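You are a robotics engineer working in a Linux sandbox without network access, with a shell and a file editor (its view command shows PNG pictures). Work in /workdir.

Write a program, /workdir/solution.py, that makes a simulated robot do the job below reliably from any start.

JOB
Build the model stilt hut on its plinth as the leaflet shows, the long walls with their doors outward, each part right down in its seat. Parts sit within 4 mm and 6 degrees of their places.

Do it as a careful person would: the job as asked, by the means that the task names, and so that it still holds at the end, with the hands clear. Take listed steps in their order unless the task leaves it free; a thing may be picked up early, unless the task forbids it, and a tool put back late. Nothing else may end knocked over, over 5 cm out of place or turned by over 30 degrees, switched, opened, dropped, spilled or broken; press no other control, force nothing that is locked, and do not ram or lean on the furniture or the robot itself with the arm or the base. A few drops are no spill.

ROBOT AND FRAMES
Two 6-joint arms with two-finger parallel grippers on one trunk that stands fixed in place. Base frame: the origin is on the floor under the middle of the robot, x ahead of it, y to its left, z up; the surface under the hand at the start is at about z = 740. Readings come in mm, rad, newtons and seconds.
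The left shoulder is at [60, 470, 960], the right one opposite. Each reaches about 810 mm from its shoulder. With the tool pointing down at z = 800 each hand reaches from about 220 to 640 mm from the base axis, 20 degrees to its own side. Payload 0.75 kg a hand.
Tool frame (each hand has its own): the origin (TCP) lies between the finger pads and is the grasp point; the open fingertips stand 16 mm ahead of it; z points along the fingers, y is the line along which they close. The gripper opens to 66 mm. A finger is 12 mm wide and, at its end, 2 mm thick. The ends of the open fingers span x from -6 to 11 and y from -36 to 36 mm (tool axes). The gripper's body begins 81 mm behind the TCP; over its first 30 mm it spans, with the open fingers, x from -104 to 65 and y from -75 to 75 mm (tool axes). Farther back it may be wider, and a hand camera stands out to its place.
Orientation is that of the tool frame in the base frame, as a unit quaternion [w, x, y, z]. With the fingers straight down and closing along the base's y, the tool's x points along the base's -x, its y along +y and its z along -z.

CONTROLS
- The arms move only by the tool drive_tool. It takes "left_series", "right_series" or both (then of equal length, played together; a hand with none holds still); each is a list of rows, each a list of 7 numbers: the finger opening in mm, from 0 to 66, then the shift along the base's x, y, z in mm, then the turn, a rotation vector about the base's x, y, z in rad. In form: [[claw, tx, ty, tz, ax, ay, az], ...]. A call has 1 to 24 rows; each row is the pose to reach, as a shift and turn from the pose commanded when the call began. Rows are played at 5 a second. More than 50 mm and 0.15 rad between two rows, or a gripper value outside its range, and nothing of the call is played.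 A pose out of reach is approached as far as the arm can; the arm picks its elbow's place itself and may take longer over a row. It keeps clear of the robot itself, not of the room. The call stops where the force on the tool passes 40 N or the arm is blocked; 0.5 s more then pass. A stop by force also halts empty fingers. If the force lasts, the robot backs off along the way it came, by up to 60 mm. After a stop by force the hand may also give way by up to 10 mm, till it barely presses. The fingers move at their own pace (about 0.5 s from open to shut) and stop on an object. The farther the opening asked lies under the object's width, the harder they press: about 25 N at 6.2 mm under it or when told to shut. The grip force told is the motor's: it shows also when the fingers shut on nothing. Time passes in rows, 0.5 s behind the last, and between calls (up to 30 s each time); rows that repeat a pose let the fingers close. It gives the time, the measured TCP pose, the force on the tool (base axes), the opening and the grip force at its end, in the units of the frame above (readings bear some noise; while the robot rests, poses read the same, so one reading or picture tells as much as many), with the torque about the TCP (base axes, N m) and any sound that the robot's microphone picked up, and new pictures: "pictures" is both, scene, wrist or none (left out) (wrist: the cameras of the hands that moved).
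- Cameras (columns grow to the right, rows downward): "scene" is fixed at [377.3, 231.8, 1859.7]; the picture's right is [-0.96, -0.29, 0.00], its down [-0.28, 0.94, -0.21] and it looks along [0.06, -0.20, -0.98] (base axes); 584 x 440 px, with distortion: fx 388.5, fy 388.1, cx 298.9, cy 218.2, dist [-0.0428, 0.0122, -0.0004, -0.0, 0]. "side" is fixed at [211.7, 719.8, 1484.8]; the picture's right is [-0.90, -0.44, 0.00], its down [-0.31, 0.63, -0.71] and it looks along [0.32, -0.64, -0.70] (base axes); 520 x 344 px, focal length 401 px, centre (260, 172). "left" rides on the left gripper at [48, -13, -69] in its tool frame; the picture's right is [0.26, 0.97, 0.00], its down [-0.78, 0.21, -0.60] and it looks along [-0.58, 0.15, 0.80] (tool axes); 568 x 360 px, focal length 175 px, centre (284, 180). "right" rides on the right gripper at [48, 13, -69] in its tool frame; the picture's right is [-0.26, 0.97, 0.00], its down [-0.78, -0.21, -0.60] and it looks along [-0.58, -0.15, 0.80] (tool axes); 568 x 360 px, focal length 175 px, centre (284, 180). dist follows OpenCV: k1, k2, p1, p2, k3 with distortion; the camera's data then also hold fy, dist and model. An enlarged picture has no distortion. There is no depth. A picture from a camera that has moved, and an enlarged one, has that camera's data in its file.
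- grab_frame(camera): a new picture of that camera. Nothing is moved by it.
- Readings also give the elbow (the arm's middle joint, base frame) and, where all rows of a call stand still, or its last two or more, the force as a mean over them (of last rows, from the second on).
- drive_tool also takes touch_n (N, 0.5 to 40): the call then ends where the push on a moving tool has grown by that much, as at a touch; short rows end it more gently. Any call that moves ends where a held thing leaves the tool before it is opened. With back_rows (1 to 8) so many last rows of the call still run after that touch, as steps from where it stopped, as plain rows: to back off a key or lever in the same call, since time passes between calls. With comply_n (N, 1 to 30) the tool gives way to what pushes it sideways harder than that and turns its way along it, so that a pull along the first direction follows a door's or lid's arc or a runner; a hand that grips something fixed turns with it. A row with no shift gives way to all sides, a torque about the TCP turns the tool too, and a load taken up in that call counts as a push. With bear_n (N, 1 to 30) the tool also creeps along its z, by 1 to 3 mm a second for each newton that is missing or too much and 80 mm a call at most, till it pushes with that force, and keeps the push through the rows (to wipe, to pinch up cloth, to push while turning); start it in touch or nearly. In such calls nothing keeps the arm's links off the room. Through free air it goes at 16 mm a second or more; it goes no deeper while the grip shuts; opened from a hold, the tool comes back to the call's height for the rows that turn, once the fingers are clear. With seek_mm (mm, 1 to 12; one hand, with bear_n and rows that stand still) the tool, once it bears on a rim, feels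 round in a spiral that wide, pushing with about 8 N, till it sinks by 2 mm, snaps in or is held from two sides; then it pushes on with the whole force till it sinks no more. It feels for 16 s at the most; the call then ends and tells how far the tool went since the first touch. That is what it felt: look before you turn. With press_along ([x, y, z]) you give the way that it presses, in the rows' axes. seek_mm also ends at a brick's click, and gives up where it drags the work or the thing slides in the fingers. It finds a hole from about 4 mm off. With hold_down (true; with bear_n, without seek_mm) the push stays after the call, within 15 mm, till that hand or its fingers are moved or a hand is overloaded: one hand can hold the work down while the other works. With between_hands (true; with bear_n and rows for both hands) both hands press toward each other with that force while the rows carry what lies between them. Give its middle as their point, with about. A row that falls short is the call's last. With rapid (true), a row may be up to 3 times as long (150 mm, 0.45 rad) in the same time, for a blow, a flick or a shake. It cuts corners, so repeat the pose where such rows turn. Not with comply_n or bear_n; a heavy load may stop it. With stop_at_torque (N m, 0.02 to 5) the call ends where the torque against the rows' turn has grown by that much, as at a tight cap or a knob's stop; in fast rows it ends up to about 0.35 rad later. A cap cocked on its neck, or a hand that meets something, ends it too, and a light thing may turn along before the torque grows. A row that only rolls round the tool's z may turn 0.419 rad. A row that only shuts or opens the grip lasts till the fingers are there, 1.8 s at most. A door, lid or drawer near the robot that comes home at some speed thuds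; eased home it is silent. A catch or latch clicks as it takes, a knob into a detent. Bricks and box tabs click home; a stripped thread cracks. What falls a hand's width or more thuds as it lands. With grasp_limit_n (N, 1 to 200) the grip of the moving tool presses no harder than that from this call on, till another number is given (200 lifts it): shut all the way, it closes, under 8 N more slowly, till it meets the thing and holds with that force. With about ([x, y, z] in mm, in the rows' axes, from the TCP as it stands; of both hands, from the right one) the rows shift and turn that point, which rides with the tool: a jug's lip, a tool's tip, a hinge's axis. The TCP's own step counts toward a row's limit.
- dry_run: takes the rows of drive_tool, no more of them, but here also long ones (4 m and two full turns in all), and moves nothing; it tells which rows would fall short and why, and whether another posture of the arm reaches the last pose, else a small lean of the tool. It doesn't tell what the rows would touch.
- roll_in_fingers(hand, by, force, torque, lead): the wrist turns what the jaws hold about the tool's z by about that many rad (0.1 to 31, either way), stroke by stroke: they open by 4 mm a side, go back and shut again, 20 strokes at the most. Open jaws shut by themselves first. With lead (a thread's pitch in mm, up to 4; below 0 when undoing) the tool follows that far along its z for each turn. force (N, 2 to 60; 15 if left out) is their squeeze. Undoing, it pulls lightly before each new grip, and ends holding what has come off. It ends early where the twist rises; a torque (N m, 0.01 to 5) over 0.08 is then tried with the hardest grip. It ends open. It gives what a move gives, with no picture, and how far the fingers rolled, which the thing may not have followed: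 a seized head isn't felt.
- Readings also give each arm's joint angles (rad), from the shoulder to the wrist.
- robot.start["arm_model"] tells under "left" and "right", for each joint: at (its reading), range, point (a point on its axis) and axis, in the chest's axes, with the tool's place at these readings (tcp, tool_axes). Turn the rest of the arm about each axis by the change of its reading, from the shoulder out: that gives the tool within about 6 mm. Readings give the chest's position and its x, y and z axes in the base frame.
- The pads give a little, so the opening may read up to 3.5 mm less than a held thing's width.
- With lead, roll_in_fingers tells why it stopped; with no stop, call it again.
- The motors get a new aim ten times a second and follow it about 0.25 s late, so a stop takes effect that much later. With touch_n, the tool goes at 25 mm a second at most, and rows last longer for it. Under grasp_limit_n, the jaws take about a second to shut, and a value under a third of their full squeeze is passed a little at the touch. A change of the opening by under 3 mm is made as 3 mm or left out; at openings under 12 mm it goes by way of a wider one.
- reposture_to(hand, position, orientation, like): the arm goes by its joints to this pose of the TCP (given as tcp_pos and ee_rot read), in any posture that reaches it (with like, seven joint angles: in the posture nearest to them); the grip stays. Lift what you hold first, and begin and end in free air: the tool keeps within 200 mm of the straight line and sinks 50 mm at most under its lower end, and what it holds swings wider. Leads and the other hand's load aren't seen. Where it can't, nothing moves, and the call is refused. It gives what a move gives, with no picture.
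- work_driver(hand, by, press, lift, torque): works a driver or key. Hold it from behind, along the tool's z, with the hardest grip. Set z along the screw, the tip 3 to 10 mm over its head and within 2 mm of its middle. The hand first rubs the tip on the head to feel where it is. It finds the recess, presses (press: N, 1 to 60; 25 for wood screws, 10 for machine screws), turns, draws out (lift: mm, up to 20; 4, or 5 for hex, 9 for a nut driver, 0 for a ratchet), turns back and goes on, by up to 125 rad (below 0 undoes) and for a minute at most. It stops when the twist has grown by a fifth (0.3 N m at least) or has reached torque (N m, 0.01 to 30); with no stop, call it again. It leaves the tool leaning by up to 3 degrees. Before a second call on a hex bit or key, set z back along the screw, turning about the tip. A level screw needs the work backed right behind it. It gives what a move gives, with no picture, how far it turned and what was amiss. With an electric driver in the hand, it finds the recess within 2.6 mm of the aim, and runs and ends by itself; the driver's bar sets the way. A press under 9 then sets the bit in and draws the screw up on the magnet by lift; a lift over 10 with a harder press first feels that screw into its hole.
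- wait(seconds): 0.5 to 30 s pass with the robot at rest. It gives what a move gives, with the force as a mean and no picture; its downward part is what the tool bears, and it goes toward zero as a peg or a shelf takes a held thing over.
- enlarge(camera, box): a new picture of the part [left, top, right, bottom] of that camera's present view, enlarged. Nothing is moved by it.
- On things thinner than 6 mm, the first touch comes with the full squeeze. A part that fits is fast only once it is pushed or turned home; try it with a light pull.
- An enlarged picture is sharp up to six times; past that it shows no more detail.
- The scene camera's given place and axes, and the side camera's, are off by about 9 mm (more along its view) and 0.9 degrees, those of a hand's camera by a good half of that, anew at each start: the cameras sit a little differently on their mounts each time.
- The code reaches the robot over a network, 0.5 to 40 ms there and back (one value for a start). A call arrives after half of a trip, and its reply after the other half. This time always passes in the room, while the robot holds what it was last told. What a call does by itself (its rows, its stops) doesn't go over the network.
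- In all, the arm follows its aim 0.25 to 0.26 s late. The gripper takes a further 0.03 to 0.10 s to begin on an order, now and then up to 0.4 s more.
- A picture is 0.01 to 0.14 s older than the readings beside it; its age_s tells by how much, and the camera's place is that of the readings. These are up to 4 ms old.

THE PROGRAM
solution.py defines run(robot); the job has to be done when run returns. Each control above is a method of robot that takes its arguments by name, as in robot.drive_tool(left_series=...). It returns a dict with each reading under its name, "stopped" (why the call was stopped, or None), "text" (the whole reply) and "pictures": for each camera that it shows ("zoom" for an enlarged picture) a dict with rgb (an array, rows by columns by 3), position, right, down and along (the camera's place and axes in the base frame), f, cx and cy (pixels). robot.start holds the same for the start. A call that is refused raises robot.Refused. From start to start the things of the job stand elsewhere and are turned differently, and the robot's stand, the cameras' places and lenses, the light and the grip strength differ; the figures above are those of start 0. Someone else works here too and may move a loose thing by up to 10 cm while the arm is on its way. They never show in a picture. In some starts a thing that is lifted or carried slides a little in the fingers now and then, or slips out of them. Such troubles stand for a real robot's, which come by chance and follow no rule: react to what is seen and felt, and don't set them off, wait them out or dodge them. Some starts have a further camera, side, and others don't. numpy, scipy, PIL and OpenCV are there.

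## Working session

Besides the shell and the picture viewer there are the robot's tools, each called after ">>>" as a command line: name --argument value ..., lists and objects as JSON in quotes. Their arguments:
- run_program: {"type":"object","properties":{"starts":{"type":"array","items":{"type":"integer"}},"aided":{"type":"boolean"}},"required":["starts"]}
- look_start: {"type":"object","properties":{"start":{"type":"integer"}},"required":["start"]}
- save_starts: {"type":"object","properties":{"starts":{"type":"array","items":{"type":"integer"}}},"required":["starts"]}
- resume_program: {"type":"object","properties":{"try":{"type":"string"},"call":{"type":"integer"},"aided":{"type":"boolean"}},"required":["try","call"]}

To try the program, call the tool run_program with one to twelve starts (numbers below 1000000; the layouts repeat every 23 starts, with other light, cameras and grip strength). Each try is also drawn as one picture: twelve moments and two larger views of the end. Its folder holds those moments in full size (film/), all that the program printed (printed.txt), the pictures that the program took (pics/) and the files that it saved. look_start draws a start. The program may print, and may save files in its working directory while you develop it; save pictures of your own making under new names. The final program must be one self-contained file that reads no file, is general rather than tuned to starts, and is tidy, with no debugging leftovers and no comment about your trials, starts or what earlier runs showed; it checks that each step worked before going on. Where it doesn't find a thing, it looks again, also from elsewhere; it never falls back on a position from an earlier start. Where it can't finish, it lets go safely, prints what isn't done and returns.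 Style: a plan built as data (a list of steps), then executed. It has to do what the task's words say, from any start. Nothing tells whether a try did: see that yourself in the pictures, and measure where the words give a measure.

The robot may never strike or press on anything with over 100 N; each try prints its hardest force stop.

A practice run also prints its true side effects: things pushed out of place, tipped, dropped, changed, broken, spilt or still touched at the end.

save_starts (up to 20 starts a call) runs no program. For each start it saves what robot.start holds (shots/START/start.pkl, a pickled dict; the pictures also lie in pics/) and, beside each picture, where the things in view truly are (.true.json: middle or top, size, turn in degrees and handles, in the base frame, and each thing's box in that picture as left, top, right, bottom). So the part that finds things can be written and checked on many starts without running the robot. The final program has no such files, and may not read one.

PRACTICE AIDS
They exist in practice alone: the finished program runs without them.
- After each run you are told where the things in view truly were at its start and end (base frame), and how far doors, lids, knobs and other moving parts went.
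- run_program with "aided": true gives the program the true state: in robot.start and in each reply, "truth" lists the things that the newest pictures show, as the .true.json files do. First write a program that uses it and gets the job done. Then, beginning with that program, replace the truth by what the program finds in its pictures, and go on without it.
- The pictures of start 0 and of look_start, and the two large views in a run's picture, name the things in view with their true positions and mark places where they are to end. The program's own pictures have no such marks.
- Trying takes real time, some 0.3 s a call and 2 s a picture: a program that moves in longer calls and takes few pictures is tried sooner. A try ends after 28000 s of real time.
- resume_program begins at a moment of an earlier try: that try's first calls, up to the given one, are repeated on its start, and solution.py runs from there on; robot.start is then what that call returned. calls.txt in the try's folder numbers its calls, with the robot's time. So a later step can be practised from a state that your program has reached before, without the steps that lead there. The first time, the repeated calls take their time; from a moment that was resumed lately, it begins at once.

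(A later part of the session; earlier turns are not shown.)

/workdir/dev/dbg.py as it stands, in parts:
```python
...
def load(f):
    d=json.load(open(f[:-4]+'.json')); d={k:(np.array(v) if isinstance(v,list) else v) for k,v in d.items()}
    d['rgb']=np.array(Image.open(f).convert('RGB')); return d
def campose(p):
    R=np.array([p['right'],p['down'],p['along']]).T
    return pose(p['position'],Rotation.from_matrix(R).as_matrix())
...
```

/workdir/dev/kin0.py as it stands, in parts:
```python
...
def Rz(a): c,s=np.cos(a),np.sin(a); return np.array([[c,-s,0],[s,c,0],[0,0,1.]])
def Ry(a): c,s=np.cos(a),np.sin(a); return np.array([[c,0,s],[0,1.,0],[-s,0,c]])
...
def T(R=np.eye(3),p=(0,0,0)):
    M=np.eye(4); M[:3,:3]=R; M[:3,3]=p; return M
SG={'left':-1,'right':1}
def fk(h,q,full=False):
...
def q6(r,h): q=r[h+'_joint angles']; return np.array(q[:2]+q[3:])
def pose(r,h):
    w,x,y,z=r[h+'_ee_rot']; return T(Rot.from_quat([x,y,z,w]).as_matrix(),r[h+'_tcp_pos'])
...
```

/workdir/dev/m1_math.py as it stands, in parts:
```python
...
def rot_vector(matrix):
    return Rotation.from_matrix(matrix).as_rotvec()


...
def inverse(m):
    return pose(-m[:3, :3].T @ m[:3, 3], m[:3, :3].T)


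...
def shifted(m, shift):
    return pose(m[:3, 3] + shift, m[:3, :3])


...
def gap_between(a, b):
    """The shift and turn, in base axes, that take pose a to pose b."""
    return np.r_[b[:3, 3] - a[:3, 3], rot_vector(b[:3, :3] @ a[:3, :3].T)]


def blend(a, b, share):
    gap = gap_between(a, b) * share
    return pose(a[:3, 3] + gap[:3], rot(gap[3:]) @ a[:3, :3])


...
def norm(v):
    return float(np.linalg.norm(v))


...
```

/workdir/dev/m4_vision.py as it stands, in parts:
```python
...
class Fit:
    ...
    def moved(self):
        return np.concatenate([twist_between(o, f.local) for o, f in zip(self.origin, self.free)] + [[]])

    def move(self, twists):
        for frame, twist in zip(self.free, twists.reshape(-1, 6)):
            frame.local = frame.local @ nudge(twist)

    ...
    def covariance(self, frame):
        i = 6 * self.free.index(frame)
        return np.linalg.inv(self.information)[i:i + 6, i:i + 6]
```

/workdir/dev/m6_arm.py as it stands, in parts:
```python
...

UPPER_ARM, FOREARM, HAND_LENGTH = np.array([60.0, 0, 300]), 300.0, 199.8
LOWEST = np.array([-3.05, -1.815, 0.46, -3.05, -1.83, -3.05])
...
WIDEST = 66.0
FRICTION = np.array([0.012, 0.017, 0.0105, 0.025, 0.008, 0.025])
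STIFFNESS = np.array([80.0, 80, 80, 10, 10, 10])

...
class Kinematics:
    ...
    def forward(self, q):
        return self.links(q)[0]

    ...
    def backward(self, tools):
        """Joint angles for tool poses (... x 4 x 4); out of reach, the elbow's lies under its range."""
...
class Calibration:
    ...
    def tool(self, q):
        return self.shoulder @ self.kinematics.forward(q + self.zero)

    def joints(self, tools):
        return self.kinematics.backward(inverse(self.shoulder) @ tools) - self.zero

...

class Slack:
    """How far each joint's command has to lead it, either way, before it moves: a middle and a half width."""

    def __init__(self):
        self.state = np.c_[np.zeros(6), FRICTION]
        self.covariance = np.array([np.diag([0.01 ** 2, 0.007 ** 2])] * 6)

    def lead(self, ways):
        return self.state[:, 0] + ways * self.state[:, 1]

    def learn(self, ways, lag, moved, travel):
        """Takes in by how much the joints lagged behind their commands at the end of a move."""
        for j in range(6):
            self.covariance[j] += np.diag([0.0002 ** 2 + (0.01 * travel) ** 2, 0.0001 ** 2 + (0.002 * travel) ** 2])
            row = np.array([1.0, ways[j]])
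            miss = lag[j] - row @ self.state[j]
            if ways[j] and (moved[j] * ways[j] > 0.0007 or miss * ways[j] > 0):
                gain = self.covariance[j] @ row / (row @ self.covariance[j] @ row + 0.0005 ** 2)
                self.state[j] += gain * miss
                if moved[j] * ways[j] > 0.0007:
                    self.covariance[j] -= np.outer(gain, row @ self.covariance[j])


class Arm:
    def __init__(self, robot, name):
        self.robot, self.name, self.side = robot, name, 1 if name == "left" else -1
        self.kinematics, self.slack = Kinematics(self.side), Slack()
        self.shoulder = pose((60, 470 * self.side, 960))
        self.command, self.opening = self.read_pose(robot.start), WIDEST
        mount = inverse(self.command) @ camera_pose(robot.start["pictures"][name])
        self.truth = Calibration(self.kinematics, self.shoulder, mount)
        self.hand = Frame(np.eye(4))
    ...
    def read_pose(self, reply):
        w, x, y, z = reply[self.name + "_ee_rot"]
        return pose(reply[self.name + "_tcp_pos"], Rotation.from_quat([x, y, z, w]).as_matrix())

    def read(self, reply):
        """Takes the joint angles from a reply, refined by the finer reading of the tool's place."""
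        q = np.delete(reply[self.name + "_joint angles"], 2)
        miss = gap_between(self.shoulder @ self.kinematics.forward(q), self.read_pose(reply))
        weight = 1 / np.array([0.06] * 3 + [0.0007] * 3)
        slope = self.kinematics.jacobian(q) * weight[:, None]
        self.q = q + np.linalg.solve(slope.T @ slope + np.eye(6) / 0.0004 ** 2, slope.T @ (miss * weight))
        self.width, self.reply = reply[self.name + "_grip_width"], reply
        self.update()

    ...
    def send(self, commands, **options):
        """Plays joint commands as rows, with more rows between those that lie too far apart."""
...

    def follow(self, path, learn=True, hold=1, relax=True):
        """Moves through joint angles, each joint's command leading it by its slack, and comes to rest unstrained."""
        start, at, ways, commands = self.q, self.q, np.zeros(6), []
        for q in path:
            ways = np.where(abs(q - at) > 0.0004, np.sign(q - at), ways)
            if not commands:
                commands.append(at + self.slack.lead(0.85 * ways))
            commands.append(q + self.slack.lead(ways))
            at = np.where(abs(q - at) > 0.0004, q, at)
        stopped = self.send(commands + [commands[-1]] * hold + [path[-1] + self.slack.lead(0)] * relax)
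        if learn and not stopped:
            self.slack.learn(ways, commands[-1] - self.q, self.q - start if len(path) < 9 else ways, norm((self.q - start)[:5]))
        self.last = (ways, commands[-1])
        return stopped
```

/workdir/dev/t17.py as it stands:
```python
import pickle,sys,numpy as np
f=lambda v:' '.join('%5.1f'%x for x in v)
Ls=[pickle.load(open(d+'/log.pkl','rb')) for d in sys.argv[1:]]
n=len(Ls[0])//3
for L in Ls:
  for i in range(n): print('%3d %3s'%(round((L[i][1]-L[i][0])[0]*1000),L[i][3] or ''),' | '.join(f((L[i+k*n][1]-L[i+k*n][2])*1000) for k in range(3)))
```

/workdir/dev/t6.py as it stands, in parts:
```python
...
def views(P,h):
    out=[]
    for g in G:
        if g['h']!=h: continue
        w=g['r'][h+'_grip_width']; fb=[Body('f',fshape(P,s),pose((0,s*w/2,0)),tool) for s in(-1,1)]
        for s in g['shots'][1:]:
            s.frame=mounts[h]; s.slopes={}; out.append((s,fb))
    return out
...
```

>>> run_program --starts '[3]'

```text
start 3: the program ran to its end; ended at 82 s after 84 calls; force stops 0; side effects: none; picture: runs/010_start3/film.png
truly, at the start (base frame, mm): hut plinth middle [469.0, -38.0, 755.0], turned -88.0 degrees; dark stilt middle [329.0, 251.0, 782.0], turned -88.0 degrees; dark stilt middle [330.0, 205.0, 782.0], turned -88.0 degrees; dark stilt middle [331.0, 159.0, 782.0], turned -88.0 degrees; dark stilt middle [332.0, 113.0, 782.0], turned -88.0 degrees; dark beam middle [469.0, 227.0, 754.0], turned 90.0 degrees; deck board middle [630.0, 312.0, 747.0], turned 18.0 degrees; long wall middle [295.0, -250.0, 768.0], turned -68.0 degrees; white end wall middle [514.0, -228.0, 764.0], turned -112.0 degrees; roof half middle [287.0, -75.0, 762.0], turned -20.0 degrees; white railing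 middle [419.0, -314.0, 756.0], turned -66.0 degrees; dark beam middle [272.0, 209.0, 754.0], turned -174.0 degrees; deck board middle [420.0, 367.0, 747.0], turned 84.0 degrees; long wall middle [397.0, -230.0, 768.0], turned -16.0 degrees; white end wall middle [582.0, -276.0, 764.0], turned -105.0 degrees; roof half middle [438.0, -412.0, 762.0], turned -51.0 degrees
truly, at the end (base frame, mm): hut plinth middle [469.0, -38.0, 755.0], turned -88.0 degrees; dark stilt middle [329.0, 251.0, 782.0], turned -88.0 degrees; dark stilt middle [330.0, 205.0, 782.0], turned -88.0 degrees; dark stilt middle [331.0, 159.0, 782.0], turned -88.0 degrees; dark stilt middle [332.0, 113.0, 782.0], turned -88.0 degrees; dark beam middle [469.0, 227.0, 754.0], turned 90.0 degrees; deck board middle [630.0, 312.0, 747.0], turned 18.0 degrees; long wall middle [295.0, -250.0, 768.0], turned -68.0 degrees; white end wall middle [514.0, -228.0, 764.0], turned -112.0 degrees; roof half middle [287.0, -75.0, 762.0], turned -20.0 degrees; white railing middle [419.0, -314.0, 756.0], turned -66.0 degrees; dark beam middle [272.0, 209.0, 754.0], turned -174.0 degrees; deck board middle [420.0, 367.0, 747.0], turned 84.0 degrees; long wall middle [397.0, -230.0, 768.0], turned -16.0 degrees; white end wall middle [582.0, -276.0, 764.0], turned -105.0 degrees; roof half middle [438.0, -412.0, 762.0], turned -51.0 degrees
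t: 1.5
left_tcp_pos: [429.0, 300.9, 948.4]
left_ee_rot: [-0.015, 0.173, 0.985, 0.003]
left_contact_force: [10.7, -4.9, 0.0]
left_torque: [0.2, 0.21, -0.03]
left_grip_width: 66.0
left_finger_force: 0.1
left_joint angles: [0.429, 0.229, 0.0, 1.648, 0.0, 1.297, 0.082]
left_elbow: [175.1, 416.9, 1239.2]
```

```bash
cd /workdir; python3 dev/t17.py runs/010_start3
```

```text
  0       1.3 -27.8  -1.1  -0.5  -3.7  -0.3 |  -2.8 -13.3  -3.4  -9.4  -8.5   6.7 |  -1.8 -33.3 -15.2   9.3   4.8   0.9
 10      -1.6 -30.4   1.1   6.5  -0.8   2.6 |   2.9 -25.3  -5.0  -4.2  -0.9   7.7 |   2.6 -40.8  -5.7   4.7   2.8   3.4
 20       1.4 -29.9   1.3   4.5   3.7   0.6 |   0.7 -35.0   5.0   0.8  -3.4   3.4 |   0.1 -47.6   3.4  10.5  -7.1  -0.7
 30       3.2 -32.0   4.8   1.7  -2.5   5.6 |   2.5 -38.1  -8.3  -1.1   3.4   3.4 |   1.0 -43.9   4.9   7.2  -3.4   2.6
 40      -1.2 -32.2   4.2   8.6   0.8   4.5 |   1.6 -36.5  -9.7  -0.6   7.3   4.2 |   0.4 -32.7 -16.1   5.1   6.4   3.8
 43       1.9 -30.1   1.5   1.1   2.9   5.7 |   2.0 -37.1  -9.7   1.0   8.0   2.0 |   1.7 -34.7 -13.1   8.1   3.2  -0.4
 46       2.6 -27.3   1.5   3.0   3.5   5.4 |   1.4 -39.4  -7.3   0.2   2.3   5.2 |   1.9 -33.8 -12.8  11.3   5.3   2.4
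 49       1.4 -27.5   0.9   4.3   2.7   6.0 |   4.0 -40.8  -4.4  -7.3   1.6   8.1 |   3.8 -31.6 -18.6   4.0   8.3   5.6
 52       0.5 -28.8   1.8   6.7   2.1  -1.0 |   3.3 -40.0  -3.3  -4.4   3.4   9.7 |   2.1 -34.3  -8.4   7.1  -0.7   5.8
 52 0.5   0.7 -28.8   2.1   5.6   0.7  -2.4 |   2.8 -39.7  -3.3  -4.3   3.1   9.6 |   1.9 -33.8  -8.2   7.0  -0.8   5.6
 52   3   0.5 -26.8   0.0   5.5   0.6  -2.4 |   2.5 -37.7  -4.7  -4.2   3.0   9.6 |   1.8 -33.0  -6.7   5.5  -1.3   5.9
 45      -0.2 -19.9  -6.8  -1.9  -6.2  -2.5 |  -2.8 -30.5  -3.0  -3.8  -9.0   0.3 |  -1.9 -26.0 -13.1  -1.5   0.8   1.6
 38      -2.2 -13.0 -10.1  -2.0  -9.1   0.3 |  -2.2 -24.1  -4.3  -4.6  -5.7   0.2 |  -0.6 -18.4 -18.3  -3.6  -3.0  -3.1
 31      -2.4  -7.2 -11.3  -4.3  -8.4  -2.8 |  -3.0 -17.1  -1.1  -6.3 -11.5  -1.6 |  -0.3 -13.2  -7.7  -3.9   1.1  -0.1
 24      -1.3  -2.3 -16.2  -5.3  -2.9  -6.5 |  -1.1 -10.2  -9.8  -7.1   0.8  -4.6 |  -3.1  -6.2 -20.1   0.1   6.9  -1.1
 17       0.8  -4.2 -13.0  -7.1  -7.3   2.5 |  -1.5  -8.5 -13.2  -7.3  -5.3  -4.6 |   1.4 -11.2  -7.8  -3.7  -3.9  -0.4
 10      -0.7  -8.5  -7.7  -1.6  -8.1  -1.3 |  -0.8 -12.9  -5.3 -10.9 -12.0   5.3 |  -0.8 -10.9  -7.9  -3.8  -6.1  -0.4
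  0      -1.7  -3.7 -14.6  -5.1  -2.5  -4.6 |  -2.5 -12.9  -7.5  -7.0 -10.9  -2.3 |  -1.1  -6.5 -16.1   2.4  -2.7  -1.5
-10      -1.7 -10.5  -6.7  -3.6 -11.8  -1.7 |  -1.2  -6.1 -11.1  -8.4  -4.9  -1.4 |  -1.1  -7.7 -11.2  -0.0  -8.1  -6.2
-13       0.0 -10.4  -7.0  -3.4  -9.9  -1.5 |  -0.8 -10.0  -8.9 -11.2  -7.5   3.7 |  -1.9 -11.4  -5.3  -0.8 -11.4  -7.3
-16      -2.5  -7.4  -9.2  -4.4  -7.4  -4.6 |  -1.6 -10.3  -7.7 -11.1  -6.1   0.5 |  -2.1 -15.2  -0.9  -1.8 -14.0  -5.5
-19      -1.9  -4.7 -12.8  -3.2  -1.8   3.3 |  -3.2 -12.5  -3.7  -7.1  -8.4  -0.1 |  -3.5 -11.9 -13.7   1.6   1.8  -3.8
-22      -0.5  -5.7 -12.8  -6.7  -5.6   3.7 |  -2.1 -11.2  -5.4  -8.7  -7.6   1.3 |  -2.2  -8.9 -16.8  -0.8  -1.3  -4.3
-22 0.5  -0.3  -6.0 -12.2  -6.6  -5.6   3.7 |  -2.5 -10.8  -6.6  -6.5  -3.3   0.2 |  -1.4  -9.2 -16.2  -0.8  -1.3  -2.4
-22   3  -0.0  -6.6 -10.3  -5.9  -5.3   3.8 |  -2.4 -11.5  -7.1  -6.5  -3.2   0.5 |  -1.4  -9.2 -16.0   0.7  -1.2  -2.6
-60      -3.0  -5.4 -14.0  -1.2  -7.0  -6.8 |   1.9  -4.4 -22.6  -9.2  -2.6  -6.6 |   2.8  -4.0 -19.8   1.1  -8.0  -5.3
-30       1.2 -34.4   4.3   5.0   0.9   2.3 |  -2.2 -36.1   3.8  -3.7  -1.4   7.6 |  -1.6 -33.0 -21.8   5.1  14.1  13.7
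  0       0.4 -33.6   5.5   4.6  -0.5   2.5 |  -1.8 -43.5   2.8  -0.6  -0.2  -0.5 |  -2.2 -46.3   7.3   7.2  -2.4   3.9
```

```bash
cd /workdir; cat > dev/t18.py <<'EOF'
from dbg import *
import kin0
np.set_printoptions(suppress=True,precision=2,linewidth=170)
for d in sorted(glob.glob('runs/007_*'))[:3]:
    V=pickle.load(open(d+'/views.pkl','rb')); E=[];G=[]
    for v in V[1:]:
        h=v['h']; M=kin0.fk(h,kin0.q6(v['r'],h)); E.append(gap_between(M,kin0.pose(v['r'],h))*[1,1,1,1e3,1e3,1e3])
        if h=='left': m=inverse(M)@campose(v['pics'][0]); G.append(np.r_[m[:3,3],rot_vector(m[:3,:3])*1e3])
    print(np.mean(E,0),np.std(E,0),np.std(G,0))
print(np.array(E)[:6])
EOF
python3 dev/t18.py
```

```text
[-0.34  0.01  0.21 -0.27 -0.6  -0.12] [0.24 0.34 0.39 1.21 1.36 1.36] [1.13 0.94 0.53 1.09 1.1  1.01]
[-0.39 -0.01  0.28  0.04 -0.16  0.11] [0.3  0.23 0.39 1.11 1.86 1.21] [0.36 0.56 0.28 1.1  1.06 0.98]
[-0.41  0.03  0.14  0.14  0.1   0.7 ] [0.26 0.37 0.31 1.61 0.94 1.33] [0.67 1.   0.45 1.24 1.3  0.58]
[[-0.02  0.35  0.47  1.54 -1.38  1.28]
 [-0.7   0.61 -0.01  2.33  1.73  1.3 ]
 [-0.6   0.61 -0.01  2.33 -0.27  1.31]
 [-0.43 -0.46  0.28 -1.12  0.41  0.71]
 [-0.26  0.2   0.12  3.42 -0.45  1.91]
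 [-0.65 -0.23  0.12 -0.34  1.41  1.84]]
```

```bash
cd /workdir; cat > solution.py <<'EOF'
import sys; sys.path.insert(0,'/workdir/dev')
from m6_arm import *
import pickle, kin0
def run(robot):
    np.set_printoptions(suppress=True,precision=1,linewidth=170)
    a=Arm(robot,'left'); out=open('log.txt','w')
    f=lambda v:' '.join('%5.1f'%x for x in v)
    def go(M,n=1,tag='',**k):
        A=a.command; a.send([a.truth.joints(blend(A,M,(i+1)/n)) for i in range(n)],**k); r=a.reply
        print(tag,f(gap_between(P,M)[:3]),'|',f(gap_between(M,a.read_pose(r))*[1,1,1,1e3,1e3,1e3]),'|',f((a.truth.joints(M)-np.delete(r['left_joint angles'],2))*1e3),'|',f(r['left_contact_force']),r['t'],file=out)
    P=kin0.tool([500,60,1000],0,35)
    x,y,z,w=Rotation.from_matrix(P[:3,:3]).as_quat(); q=a.truth.joints(P)
    r=robot.reposture_to(hand='left',position=list(P[:3,3]),orientation=[w,x,y,z],like=list(np.insert(q,2,0))); a.read(r); a.command=P
    for i in range(6): go(P,1,'same')
    for i in range(6):
        go(shifted(P,(0,0,30)),2,'up  '); go(P,2,'down')
    for i in range(1,13): go(shifted(P,(0,0,-i*1.)),1,'z1  ')
    for i in range(1,13): go(shifted(P,(i*.5,0,-12)),1,'x.5 ')
    for i in range(4): go(shifted(P,(6,0,-20-8*i)),8,'slow')
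EOF
```

```text
(no output)
```

>>> run_program --starts '[3]'

```text
start 3: the program ran to its end; ended at 42 s after 47 calls; force stops 0; side effects: none; picture: runs/011_start3/film.png
truly, at the start (base frame, mm): hut plinth middle [469.0, -38.0, 755.0], turned -88.0 degrees; dark stilt middle [329.0, 251.0, 782.0], turned -88.0 degrees; dark stilt middle [330.0, 205.0, 782.0], turned -88.0 degrees; dark stilt middle [331.0, 159.0, 782.0], turned -88.0 degrees; dark stilt middle [332.0, 113.0, 782.0], turned -88.0 degrees; dark beam middle [469.0, 227.0, 754.0], turned 90.0 degrees; deck board middle [630.0, 312.0, 747.0], turned 18.0 degrees; long wall middle [295.0, -250.0, 768.0], turned -68.0 degrees; white end wall middle [514.0, -228.0, 764.0], turned -112.0 degrees; roof half middle [287.0, -75.0, 762.0], turned -20.0 degrees; white railing middle [419.0, -314.0, 756.0], turned -66.0 degrees; dark beam middle [272.0, 209.0, 754.0], turned -174.0 degrees; deck board middle [420.0, 367.0, 747.0], turned 84.0 degrees; long wall middle [397.0, -230.0, 768.0], turned -16.0 degrees; white end wall middle [582.0, -276.0, 764.0], turned -105.0 degrees; roof half middle [438.0, -412.0, 762.0], turned -51.0 degrees
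truly, at the end (base frame, mm): hut plinth middle [469.0, -38.0, 755.0], turned -88.0 degrees; dark stilt middle [329.0, 251.0, 782.0], turned -88.0 degrees; dark stilt middle [330.0, 205.0, 782.0], turned -88.0 degrees; dark stilt middle [331.0, 159.0, 782.0], turned -88.0 degrees; dark stilt middle [332.0, 113.0, 782.0], turned -88.0 degrees; dark beam middle [469.0, 227.0, 754.0], turned 90.0 degrees; deck board middle [630.0, 312.0, 747.0], turned 18.0 degrees; long wall middle [295.0, -250.0, 768.0], turned -68.0 degrees; white end wall middle [514.0, -228.0, 764.0], turned -112.0 degrees; roof half middle [287.0, -75.0, 762.0], turned -20.0 degrees; white railing middle [419.0, -314.0, 756.0], turned -66.0 degrees; dark beam middle [272.0, 209.0, 754.0], turned -174.0 degrees; deck board middle [420.0, 367.0, 747.0], turned 84.0 degrees; long wall middle [397.0, -230.0, 768.0], turned -16.0 degrees; white end wall middle [582.0, -276.0, 764.0], turned -105.0 degrees; roof half middle [438.0, -412.0, 762.0], turned -51.0 degrees
```

```bash
cd /workdir; cat runs/011_start3/log.txt
```

```text
same   0.0   0.0   0.0 |  -1.6   2.8 -10.0  12.1  20.5   8.0 |   2.9 -10.4  -9.2  -8.0  -8.2  -3.6 |  -9.1  10.4  -2.3 2.0
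same   0.0   0.0   0.0 |  -1.6   2.7 -10.0  12.1  20.5   8.0 |   2.9 -10.4  -9.2  -8.0  -8.2  -3.6 |  -8.5  10.9  -2.7 2.8
same   0.0   0.0   0.0 |  -1.7   2.7 -10.0  12.1  20.5   8.0 |   2.9 -10.4  -9.2  -8.0  -8.2  -3.6 |  -7.2   9.9  -0.4 3.5
same   0.0   0.0   0.0 |  -1.7   2.6 -10.0  12.1  20.5   8.0 |   2.9 -10.4  -9.2  -8.0  -8.2  -3.6 |  -7.6  10.7  -0.9 4.2
same   0.0   0.0   0.0 |  -1.6   2.5 -10.0  12.1  20.5   8.0 |   0.9 -10.4  -7.2  -8.0  -6.2  -3.6 |  -7.0   9.0  -0.3 4.9
same   0.0   0.0   0.0 |  -1.6   2.4 -10.0  14.1  20.5   8.6 |   0.9 -10.4  -7.2  -8.0  -6.2  -3.6 |  -7.2   9.0  -1.3 5.6
up     0.0   0.0  30.0 |  -0.1   1.6 -10.0  11.4   9.7   3.6 |   0.9  -8.2 -16.3   1.2   4.2  -5.0 |  -8.8  12.3  -4.1 6.5
down   0.0   0.0   0.0 |  -0.9   1.3  -9.7  13.4  18.0   4.2 |   0.9 -13.4  -2.2  -8.0  -6.2   1.4 |   3.8  -3.7   2.1 7.4
up     0.0   0.0  30.0 |  -0.2   1.5 -11.4  12.8  11.7   6.1 |   0.9  -8.2 -18.3   1.2   6.2  -7.0 |  -9.0  11.2  -4.2 8.3
down   0.0   0.0   0.0 |  -1.2   1.4 -11.0  14.0  18.0   2.3 |   0.9 -13.4  -5.2  -8.0  -5.2   1.4 |   2.4  -4.8   3.5 9.2
up     0.0   0.0  30.0 |  -0.3   1.6 -11.7  12.8  11.7   6.1 |   0.9 -10.2 -18.3   1.2   6.2  -7.0 |  -8.0  12.7  -4.1 10.2
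down   0.0   0.0   0.0 |  -0.4   0.6  -7.5   9.5  16.1   3.0 |   0.9 -15.4   4.8  -8.0  -8.2   3.4 |   0.7  -2.3   3.6 11.1
up     0.0   0.0  30.0 |  -0.3   1.3 -11.1  12.7  12.3   6.1 |   0.9 -10.2 -15.3  -0.8   4.2  -5.0 |  -8.7  12.8  -3.4 12.2
down   0.0   0.0   0.0 |  -0.4   0.4  -7.8   9.5  16.1   3.0 |   0.9 -15.4   4.8  -8.0  -8.2   3.4 |   1.4  -2.0   3.2 13.1
up     0.0   0.0  30.0 |  -0.2   1.2 -11.4  13.3  12.3   4.2 |   0.9 -10.2 -16.3  -0.8   6.2  -5.0 |  -8.1  11.1  -4.8 14.0
down   0.0   0.0   0.0 |  -0.9   0.6  -9.9  13.9  18.6   2.3 |   0.9 -15.4  -0.2  -8.0  -6.2   3.4 |   2.0  -4.2   3.7 14.9
up     0.0   0.0  30.0 |  -0.3   1.4 -11.3  14.0  14.2   2.3 |   0.9 -10.2 -15.3  -0.8   3.2  -4.0 |  -8.5  11.1  -3.9 15.8
down   0.0   0.0   0.0 |  -1.0   1.3 -10.9  15.3  18.6   4.8 |   0.9 -15.4  -3.2  -8.0  -5.2   1.4 |   5.1  -4.4   3.6 16.7
z1     0.0   0.0  -1.0 |  -0.9   1.0 -10.7  13.4  18.0   4.2 |   0.9 -15.3  -2.1  -6.6  -4.1   1.1 |   3.0  -3.2   3.1 17.4
z1     0.0   0.0  -2.0 |  -0.8   0.9  -9.8  13.4  18.0   4.2 |   0.9 -15.2   1.1  -7.2  -6.9   2.8 |   3.9  -3.7   4.1 18.1
z1     0.0   0.0  -3.0 |  -0.8   0.6  -9.5  13.4  18.0   4.2 |   0.9 -15.1   0.2  -7.9  -6.7   3.5 |   3.2  -4.1   3.5 18.9
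z1     0.0   0.0  -4.0 |  -0.8   0.5  -9.0  11.4  18.0   3.6 |   0.9 -14.9   2.3  -6.5  -7.6   3.2 |   2.5  -3.3   3.4 19.6
z1     0.0   0.0  -5.0 |  -0.6   0.6  -9.1  11.4  16.1   3.6 |   0.9 -14.8   3.4  -7.2  -6.4   0.9 |   3.2  -3.8   4.0 20.3
z1     0.0   0.0  -6.0 |  -1.0   0.7 -10.3  12.1  18.0   1.7 |   0.9 -14.6  -2.6  -7.8  -4.2   2.6 |   3.8  -4.7   3.4 21.0
z1     0.0   0.0  -7.0 |  -1.1   0.7  -9.6  12.0  18.6   1.7 |   0.9 -16.4   0.5  -8.5  -7.0   4.3 |   3.9  -5.0   2.1 21.7
z1     0.0   0.0  -8.0 |  -0.8   0.6  -9.5  12.1  18.0   1.7 |   0.9 -16.2   0.5  -7.2  -6.8   5.0 |   3.2  -4.5   4.7 22.4
z1     0.0   0.0  -9.0 |  -1.0   1.2 -10.3  13.9  18.6   2.3 |   0.9 -16.0  -2.6  -7.8  -5.6   2.7 |   3.7  -5.7   3.0 23.1
z1     0.0   0.0 -10.0 |  -1.0   1.2  -9.4  13.9  18.6   2.3 |   0.9 -15.8   0.4  -7.5  -8.3   4.4 |  -0.2  -0.1   1.9 23.8
z1     0.0   0.0 -11.0 |  -0.7   0.8  -8.3  11.4  18.0   3.6 |   0.9 -15.6   3.3  -8.2  -8.1   4.1 |   1.8  -2.6   3.2 24.6
z1     0.0   0.0 -12.0 |  -0.9   1.0  -9.0  10.8  18.0   5.5 |   0.9 -15.3   1.2  -6.8  -6.8   0.8 |   1.8  -3.2   3.5 25.3
x.5    0.5   0.0 -12.0 |  -1.4   1.0  -9.5  10.8  18.0   5.5 |   0.2 -13.9  -3.2  -6.4  -4.3  -0.5 |  -1.4   1.7   1.3 26.0
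x.5    1.0   0.0 -12.0 |  -1.9   0.8  -9.6  10.8  18.0   5.5 |  -0.6 -12.5  -5.7  -5.9  -3.7  -1.8 |  -3.7   5.4  -0.1 26.7
x.5    1.5   0.0 -12.0 |  -2.4   0.7  -9.7  10.8  18.0   5.5 |  -1.3 -11.1  -8.2  -5.4  -3.2  -3.1 |  -9.8  12.0  -1.7 27.4
x.5    2.0   0.0 -12.0 |  -2.8   0.7  -9.7  10.8  18.0   5.5 |  -2.1  -9.7  -8.7  -5.0  -2.6  -4.3 |  -9.0  11.3  -2.0 28.1
x.5    2.5   0.0 -12.0 |  -2.5   0.9  -9.8  13.4  16.1   4.2 |  -0.8 -10.3  -9.2  -4.5  -2.0  -3.6 |  -9.8  11.9  -1.3 28.8
x.5    3.0   0.0 -12.0 |  -2.9   0.9  -9.8  13.4  16.1   4.2 |  -1.5  -8.8 -11.7  -4.0  -1.4  -4.9 |  -8.9  10.9  -1.7 29.5
x.5    3.5   0.0 -12.0 |  -3.3   0.9  -9.7  11.4  16.1   3.6 |  -2.3  -7.4 -14.2  -3.5  -0.9  -6.2 |  -8.1  10.6  -1.0 30.2
x.5    4.0   0.0 -12.0 |  -2.8   1.0  -9.5  13.4  16.1   4.2 |  -3.0  -6.9 -13.7  -3.1  -0.3  -4.5 |  -9.8  12.0  -2.9 31.0
x.5    4.5   0.0 -12.0 |  -3.3   1.0  -9.5  13.4  16.1   4.2 |  -3.8  -7.5 -16.3  -2.6   0.3  -5.7 |  -9.9  11.1  -1.7 31.7
x.5    5.0   0.0 -12.0 |  -2.9   0.7  -9.4  13.3  14.2   4.2 |  -2.5  -8.0 -12.8  -2.1   0.9  -5.0 | -10.1  11.4  -2.5 32.4
x.5    5.5   0.0 -12.0 |  -3.3   0.7  -9.4  11.4  14.2   3.6 |  -3.2  -6.6 -15.4  -1.6   1.5  -6.3 |  -8.9  11.7  -2.1 33.1
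x.5    6.0   0.0 -12.0 |  -2.5   0.9  -9.2  12.0  12.3   1.7 |  -3.0  -8.1 -13.0  -1.1   0.2  -3.6 |  -9.4  12.0  -3.2 33.8
slow   6.0   0.0 -20.0 |  -1.7  -0.3  -5.3   7.6  11.7   2.4 |  -1.0 -10.1   3.1  -6.6  -7.8   2.8 |   1.2  -0.5   3.6 35.9
slow   6.0   0.0 -28.0 |  -2.4   0.6  -7.4  10.7  16.1  -0.8 |  -1.0  -8.2  -5.3  -7.3  -5.1   4.2 |  -4.4   5.6   1.8 38.0
slow   6.0   0.0 -36.0 |  -1.7   0.1  -4.8   7.6  12.3   2.4 |  -1.0  -8.5   3.0  -7.2  -7.9   3.5 |   1.4  -1.2   4.5 40.2
slow   6.0   0.0 -44.0 |  -1.9   0.5  -5.8   7.6  12.3   2.4 |  -1.0  -7.0  -2.0  -6.4  -4.2   0.8 |   0.6  -1.4   4.3 42.3
```

```bash
cd /workdir; cat > dev/t18.py <<'EOF'
from dbg import *
import kin0
np.set_printoptions(suppress=True,precision=2,linewidth=170)
for d in sorted(glob.glob('runs/007_*'))[:2]:
    V=pickle.load(open(d+'/views.pkl','rb'))
    for v in V[1:13]:
        h=v['h']; M=kin0.fk(h,kin0.q6(v['r'],h)); P=kin0.pose(v['r'],h); C=campose(v['pics'][0])
        m=inverse(P)@C
        print(v['name'],m[:3,3],rot_vector(m[:3,:3])*1e3,(inverse(M)@C)[:3,3],v['pics'][0]['position'],v['pics'][0]['age_s'])
EOF
python3 dev/t18.py
```

```text
finger [ 48.91 -12.5  -68.6 ] [-543.94 -417.3  1265.18] [ 49.28 -12.43 -68.88] [379.3 387.7 976.7] 0.041
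finger [ 48.91 -12.5  -68.6 ] [-543.5  -416.11 1265.46] [ 49.39 -12.46 -68.5 ] [379.2 387.8 976.3] 0.028
finger [ 48.95 -12.3  -68.71] [-544.61 -417.27 1265.18] [ 49.39 -12.46 -68.4 ] [379.2 387.8 976.2] 0.048
look [ 46.22 -12.78 -69.14] [-541.1  -419.6  1264.44] [ 46.22 -12.94 -69.58] [388.4 127.7 997.1] 0.015
look [ 48.22 -13.99 -69.11] [-542.34 -417.93 1264.87] [ 49.09 -14.23 -69.28] [ 376.7  383.5 1006. ] 0.03
look [ 49.21 -13.63 -69.09] [-545.41 -416.72 1263.11] [ 49.22 -13.88 -69.24] [405.4 425.9 984.5] 0.028
look [ 48.88 -13.52 -69.02] [-544.49 -415.75 1262.61] [ 48.9  -13.85 -70.09] [ 367.8   59.4 1001.4] 0.045
look [ 46.4  -13.11 -68.97] [-543.05 -419.01 1263.82] [ 46.55 -13.17 -70.06] [500.7 156.  989.1] 0.024
look [ 49.09 -13.39 -69.11] [-541.88 -418.42 1263.56] [ 49.12 -13.74 -69.5 ] [ 391.7  421.7 1000.7] 0.038
look [ 46.85 -13.3  -68.67] [-542.67 -418.97 1263.12] [ 47.08 -14.05 -69.07] [ 488.2  293.5 1009.2] 0.029
look [ 48.51 -11.88 -68.51] [-545.17 -417.2  1263.66] [ 49.17 -11.64 -68.9 ] [ 447.5  178.5 1027.6] 0.045
look [ 48.59 -11.72 -68.5 ] [-545.99 -417.38 1263.13] [ 48.13 -11.23 -68.71] [ 411.8  141.7 1005.3] 0.025
finger [ 47.56 -13.33 -68.66] [-542.99 -417.38 1264.98] [ 48.2  -13.46 -68.52] [382.4 386.2 974. ] 0.046
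finger [ 47.6  -13.33 -68.66] [-543.93 -418.35 1264.71] [ 47.87 -13.46 -68.77] [382.2 386.3 973.8] 0.033
finger [ 47.4  -13.63 -68.76] [-543.56 -417.68 1264.86] [ 47.99 -13.46 -69.13] [382.1 386.3 973.5] 0.03
look [ 48.3  -13.14 -68.57] [-543.14 -419.1  1265.14] [ 48.27 -12.98 -69.27] [428.  234.9 984. ] 0.03
look [ 47.76 -13.52 -69.31] [-543.45 -419.39 1266.19] [ 47.31 -13.3  -69.56] [329.5  34.6 993.1] 0.042
look [ 48.07 -12.37 -68.66] [-544.13 -418.14 1264.54] [ 47.88 -12.38 -68.82] [477.4 310.1 987.4] 0.027
look [ 47.45 -11.64 -68.91] [-544.09 -418.06 1267.17] [ 47.03 -11.99 -68.75] [ 516.4  152.  1003. ] 0.04
look [ 47.61 -12.37 -68.89] [-542.28 -421.27 1266.13] [ 47.5  -12.97 -69.05] [364.7 250.8 989. ] 0.053
look [ 47.45 -12.14 -69.2 ] [-545.46 -419.02 1265.63] [ 47.72 -12.31 -69.3 ] [ 494.1  147.4 1024.1] 0.055
look [ 48.17 -12.07 -68.56] [-543.74 -418.43 1266.33] [ 47.55 -11.9  -69.17] [535.5 131.1 978.1] 0.037
look [ 47.54 -13.54 -69.  ] [-543.3  -420.09 1263.57] [ 48.19 -13.41 -69.14] [ 293.9  338.4 1000.2] 0.055
look [ 47.37 -13.28 -69.34] [-543.08 -418.35 1265.92] [ 47.65 -12.93 -68.8 ] [362.6 319.4 989.9] 0.023
```

```bash
cd /workdir; cat > dev/t18.py <<'EOF'
from dbg import *
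import kin0
np.set_printoptions(suppress=True,precision=2,linewidth=170)
A=[];y=[]
for d in sorted(glob.glob('runs/007_*')):
    V=pickle.load(open(d+'/views.pkl','rb')); print(V[0]['r']['chest position'],end=' ')
    for v in V[3:]:
        h=v['h']; q=kin0.q6(v['r'],h); M,J,pt=kin0.fk(h,q,True); P=kin0.pose(v['r'],h); s=kin0.SG[h]
        R1=kin0.Rz(s*q[0])@kin0.Ry(q[1]); R2=R1@kin0.Ry(q[2])
        A.append(np.c_[np.diag([1,-s,1]),M[:3,:3],R1[:,0],R1[:,2],R2[:,0],R2[:,2]]); y.append(P[:3,3]-M[:3,3])
A=np.vstack(A); y=np.concatenate(y); x=np.linalg.lstsq(A,y,rcond=None)[0]; print(x,np.std(y-A@x),np.sqrt(np.diag(np.linalg.inv(A.T@A)))*.3)
x=np.linalg.lstsq(A[:,:3],y,rcond=None)[0]; print(x,np.std(y-A[:,:3]@x))
import json
print({tuple(t['foot_top_z']) for i in range(40) for t in json.load(open('shots/%d/pics/000_scene.true.json'%i))['things'] if t['name']=='hut plinth'})
print({tuple(pickle.load(open('shots/%d/start.pkl'%i,'rb'))['chest position']) for i in range(40)})
EOF
python3 dev/t18.py
```

```text
[0.1, 0.2, 960.0] [0.0, 0.1, 960.2] [0.1, 0.1, 960.0] [0.0, -0.0, 960.0] [-0.2, -0.1, 960.0] [-0.1, 0.0, 960.0] [ 0.03 -0.05  0.19 -0.07  0.01  0.08 -0.66 -0.04  0.01  0.14] 0.3164298892835738 [0.09 0.05 0.52 0.03 0.03 0.12 0.11 0.2  0.32 0.14]
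[-0.37  0.16  0.18] 0.34153289037958845
{(740.0, 771.0)}
{(-0.0, 0.0, 960.2), (0.3, -0.1, 960.1), (0.1, -0.1, 959.9), (0.2, -0.1, 959.8), (0.1, -0.3, 960.0), (0.0, 0.1, 960.0), (-0.0, -0.2, 960.0), (-0.1, 0.0, 960.0), (0.1, -0.0, 960.1), (-0.1, -0.0, 960.1), (0.1, 0.0, 960.2), (0.0, 0.1, 960.2), (0.3, -0.1, 959.9), (0.1, -0.0, 959.9), (0.1, 0.1, 960.0), (-0.2, -0.0, 959.9), (0.1, -0.2, 960.0), (0.2, 0.1, 960.0), (0.0, -0.2, 959.9), (0.0, -0.1, 960.0), (-0.2, 0.1, 959.9), (0.1, 0.1, 959.9), (-0.1, 0.1, 959.9), (-0.2, -0.1, 960.0), (0.0, -0.1, 960.1), (0.1, 0.2, 960.0), (-0.1, -0.1, 960.1), (0.1, -0.1, 960.0), (0.1, -0.1, 960.1), (-0.0, 0.0, 960.0), (0.2, -0.1, 960.0), (0.0, -0.0, 960.1)}
```

```bash
cd /workdir; python3 - <<'EOF'
s=open('dev/m6_arm.py').read()
s=s.replace("np.array([60.0, 0, 300]), 300.0, 199.8","np.array([59.4, 0, 300]), 300.1, 199.9")
s=s.replace("FRICTION = np.array([0.012, 0.017, 0.0105, 0.025, 0.008, 0.025])\n","")
a=s.index('class Slack'); b=s.index('class Arm')
s=s[:a]+'''class Slack:
    """How far each joint's command has to lead it, either way, before it moves: a middle and a half width."""

    JERK = np.array([0.0015, 0.0025, 0.003, 0.0025, 0.003, 0.003])

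    def __init__(self):
        self.state = np.array([[0, 0.003], [-0.015, 0.012], [-0.005, 0.007], [0, 0.004], [-0.002, 0.004], [0, 0.004]])
        self.covariance = np.array([np.diag([0.006 ** 2, 0.005 ** 2])] * 6)

    def lead(self, ways):
        return self.state[:, 0] + ways * np.maximum(self.state[:, 1], 0)

    def loosen(self, travel):
        self.covariance += np.diag([0.0005 ** 2 + (0.006 * travel) ** 2, 0.0002 ** 2 + (0.002 * travel) ** 2])

    def learn(self, ways, lag, moved):
        """Takes in by how much the joints lagged behind their commands at the end of a move."""
        for j in np.flatnonzero(ways):
            row, went = np.array([1.0, ways[j]]), moved[j] * ways[j] > 0.001
            miss = lag[j] - row @ self.state[j]
            if went or miss * ways[j] > 0:
                gain = self.covariance[j] @ row / (row @ self.covariance[j] @ row + self.JERK[j] ** 2)
                self.state[j] += gain * miss
                self.covariance[j] -= went * np.outer(gain, row @ self.covariance[j])


'''+s[b:]
s=s.replace("weight = 1 / np.array([0.06] * 3 + [0.0007] * 3)","weight = 1 / np.array([0.1] * 3 + [0.0013] * 3)").replace("np.eye(6) / 0.0004 ** 2","np.eye(6) / 0.0007 ** 2")
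a=s.index('    def follow')
s=s[:a]+'''    def follow(self, path, learn=True, hold=0):
        """Moves through joint angles, each joint's command leading it by its slack."""
        start, at, commands = self.q, self.q, []
        ways = np.zeros(6)
        lead = self.kinematics.backward(inverse(self.shoulder) @ self.command) - self.q
        for q in path:
            moving = abs(q - at) > 0.0007
            ways, at = np.where(moving, np.sign(q - at), ways), np.where(moving, q, at)
            commands.append(q + np.where(ways, self.slack.lead(ways), np.clip(lead, self.slack.lead(-0.8), self.slack.lead(0.8))))
        stopped = self.send(commands + [commands[-1]] * hold)
        self.slack.loosen(norm((self.q - start)[:5]))
        if learn and not stopped:
            self.slack.learn(ways, commands[-1] - self.q, self.q - start if len(path) < 9 else ways)
        return stopped

    def repost(self, q):
        """Goes to a posture by the robot's own means, after which the commanded pose is known exactly."""
        tool = self.shoulder @ self.kinematics.forward(q)
        x, y, z, w = Rotation.from_matrix(tool[:3, :3]).as_quat()
        self.read(self.robot.reposture_to(hand=self.name, position=tool[:3, 3].tolist(), orientation=[w, x, y, z],
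                                          like=np.insert(q, 2, 0).tolist()))
        self.command = tool
'''
open('dev/m6_arm.py','w').write(s)
EOF
cat > solution.py <<'EOF'
import sys; sys.path.insert(0,'/workdir/dev')
from m6_arm import *
import pickle, kin0
def run(robot):
    np.set_printoptions(suppress=True,precision=1,linewidth=170)
    a=Arm(robot,'left'); out=open('log.txt','w'); rng=np.random.default_rng(0); a.repost(a.q)
    f=lambda v:' '.join('%5.1f'%x for x in v)
    def line(M,step):
        A=a.hand.world; n=max(1,math.ceil(norm(gap_between(A,M)[:3])/step))
        return [a.truth.joints(blend(A,M,i/n)) for i in range(1,n+1)]
    log=[]
    for rep in range(2):
      for P in (kin0.tool([430,300,960],-20,0),kin0.tool([520,50,960],0,40),kin0.tool([470,-10,960],-90,35,180),kin0.tool([560,0,960],-45,45)):
        q=a.truth.joints(shifted(P,rng.normal(size=3)*3+(0,0,35))); a.follow(list(np.linspace(a.q,q,20)[1:]))
        for z in (22,12,6,3,0,-4,-8):
            M=shifted(P,(0,0,z)); q0=a.q; path=line(M,4 if rep else 10); a.follow(path); e=gap_between(M,a.hand.world)*[1,1,1,57,57,57]
            print('%3d'%z,f(e),'|',f((path[-1]-q0)*1e3),'|',f((a.q-path[-1])*1e3),file=out); log.append((z,e))
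        print((a.slack.state.T*1000).round().tolist(),file=out)
    for z in (22,12,6,3,0,-4,-8): print(z,np.sqrt(np.mean([e**2 for k,e in log if k==z],0)).round(2).tolist())
    print((a.slack.state.T*1000).round().tolist())
EOF
```

```text
(no output)
```

>>> run_program --starts '[0,4]'

```text
start 0: the program ran to its end; ended at 92 s after 67 calls; force stops 0; side effects: none; picture: runs/012_start0/film.png
truly, at the start (base frame, mm): hut plinth middle [528.0, 5.0, 755.0], turned -97.0 degrees; dark stilt middle [375.0, 269.0, 782.0], turned -91.0 degrees; dark stilt middle [375.0, 223.0, 782.0], turned -91.0 degrees; dark stilt middle [374.0, 177.0, 782.0], turned -91.0 degrees; dark stilt middle [373.0, 131.0, 782.0], turned -91.0 degrees; dark beam middle [488.0, 177.0, 754.0], turned -97.0 degrees; deck board middle [517.0, 262.0, 747.0], turned -4.0 degrees; long wall middle [375.0, -175.0, 768.0], turned 78.0 degrees; white end wall middle [498.0, -164.0, 764.0], turned -135.0 degrees; roof half middle [602.0, -194.0, 762.0], turned -87.0 degrees; white railing middle [689.0, -417.0, 756.0], turned 160.0 degrees; dark beam middle [360.0, -13.0, 754.0], turned 170.0 degrees; deck board middle [592.0, 412.0, 747.0], turned 15.0 degrees; long wall middle [428.0, -211.0, 768.0], turned -101.0 degrees; white end wall middle [607.0, -291.0, 764.0], turned 130.0 degrees; roof half middle [708.0, -296.0, 762.0], turned 72.0 degrees
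truly, at the end (base frame, mm): hut plinth middle [528.0, 5.0, 755.0], turned -97.0 degrees; dark stilt middle [375.0, 269.0, 782.0], turned -91.0 degrees; dark stilt middle [375.0, 223.0, 782.0], turned -91.0 degrees; dark stilt middle [374.0, 177.0, 782.0], turned -91.0 degrees; dark stilt middle [373.0, 131.0, 782.0], turned -91.0 degrees; dark beam middle [488.0, 177.0, 754.0], turned -97.0 degrees; deck board middle [517.0, 262.0, 747.0], turned -4.0 degrees; long wall middle [375.0, -175.0, 768.0], turned 78.0 degrees; white end wall middle [498.0, -164.0, 764.0], turned -135.0 degrees; roof half middle [602.0, -194.0, 762.0], turned -87.0 degrees; white railing middle [689.0, -417.0, 756.0], turned 160.0 degrees; dark beam middle [360.0, -13.0, 754.0], turned 170.0 degrees; deck board middle [592.0, 412.0, 747.0], turned 15.0 degrees; long wall middle [428.0, -211.0, 768.0], turned -101.0 degrees; white end wall middle [607.0, -291.0, 764.0], turned 130.0 degrees; roof half middle [708.0, -296.0, 762.0], turned 72.0 degrees
22 [0.97, 1.02, 2.81, 0.21, 0.22, 0.28]
12 [0.69, 0.48, 1.8, 0.14, 0.21, 0.12]
6 [0.8, 0.59, 0.76, 0.19, 0.15, 0.28]
3 [0.66, 0.61, 0.6, 0.12, 0.26, 0.21]
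0 [0.68, 0.62, 1.7, 0.17, 0.18, 0.22]
-4 [0.68, 0.34, 1.37, 0.14, 0.2, 0.14]
-8 [0.7, 0.58, 0.49, 0.15, 0.13, 0.15]
[[1.0, -22.0, -8.0, -4.0, -3.0, 4.0], [3.0, 15.0, 7.0, 4.0, 3.0, 2.0]]

start 4: the program ran to its end; ended at 92 s after 67 calls; force stops 0; side effects: none; picture: runs/012_start4/film.png
truly, at the start (base frame, mm): hut plinth middle [522.0, 49.0, 755.0], turned -85.0 degrees; dark stilt middle [347.0, 284.0, 782.0], turned -94.0 degrees; dark stilt middle [344.0, 238.0, 782.0], turned -94.0 degrees; dark stilt middle [341.0, 192.0, 782.0], turned -94.0 degrees; dark stilt middle [338.0, 146.0, 782.0], turned -94.0 degrees; dark beam middle [562.0, 225.0, 754.0], turned 75.0 degrees; deck board middle [496.0, 537.0, 747.0], turned 170.0 degrees; long wall middle [390.0, -206.0, 768.0], turned 89.0 degrees; white end wall middle [365.0, -49.0, 764.0], turned -156.0 degrees; roof half middle [581.0, -177.0, 762.0], turned 93.0 degrees; white railing middle [326.0, -232.0, 756.0], turned -19.0 degrees; dark beam middle [694.0, 356.0, 754.0], turned 132.0 degrees; deck board middle [481.0, 399.0, 747.0], turned -5.0 degrees; long wall middle [427.0, -170.0, 768.0], turned -87.0 degrees; white end wall middle [476.0, -260.0, 764.0], turned 26.0 degrees; roof half middle [613.0, -284.0, 762.0], turned -95.0 degrees
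truly, at the end (base frame, mm): hut plinth middle [522.0, 49.0, 755.0], turned -85.0 degrees; dark stilt middle [347.0, 284.0, 782.0], turned -94.0 degrees; dark stilt middle [344.0, 238.0, 782.0], turned -94.0 degrees; dark stilt middle [341.0, 192.0, 782.0], turned -94.0 degrees; dark stilt middle [338.0, 146.0, 782.0], turned -94.0 degrees; dark beam middle [562.0, 225.0, 754.0], turned 75.0 degrees; deck board middle [496.0, 537.0, 747.0], turned 170.0 degrees; long wall middle [390.0, -206.0, 768.0], turned 89.0 degrees; white end wall middle [365.0, -49.0, 764.0], turned -156.0 degrees; roof half middle [581.0, -177.0, 762.0], turned 93.0 degrees; white railing middle [326.0, -232.0, 756.0], turned -19.0 degrees; dark beam middle [694.0, 356.0, 754.0], turned 132.0 degrees; deck board middle [481.0, 399.0, 747.0], turned -5.0 degrees; long wall middle [427.0, -170.0, 768.0], turned -87.0 degrees; white end wall middle [476.0, -260.0, 764.0], turned 26.0 degrees; roof half middle [613.0, -284.0, 762.0], turned -95.0 degrees
22 [1.28, 1.31, 3.8, 0.29, 0.42, 0.21]
12 [0.92, 1.19, 2.38, 0.23, 0.24, 0.18]
6 [0.67, 0.59, 1.89, 0.11, 0.11, 0.18]
3 [0.29, 0.73, 1.65, 0.22, 0.09, 0.12]
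0 [0.58, 0.49, 1.74, 0.14, 0.15, 0.15]
-4 [0.61, 0.48, 1.24, 0.14, 0.17, 0.18]
-8 [0.69, 0.49, 0.72, 0.15, 0.13, 0.23]
[[1.0, -24.0, -7.0, -1.0, -6.0, 1.0], [3.0, 16.0, 4.0, 2.0, 0.0, 0.0]]
```

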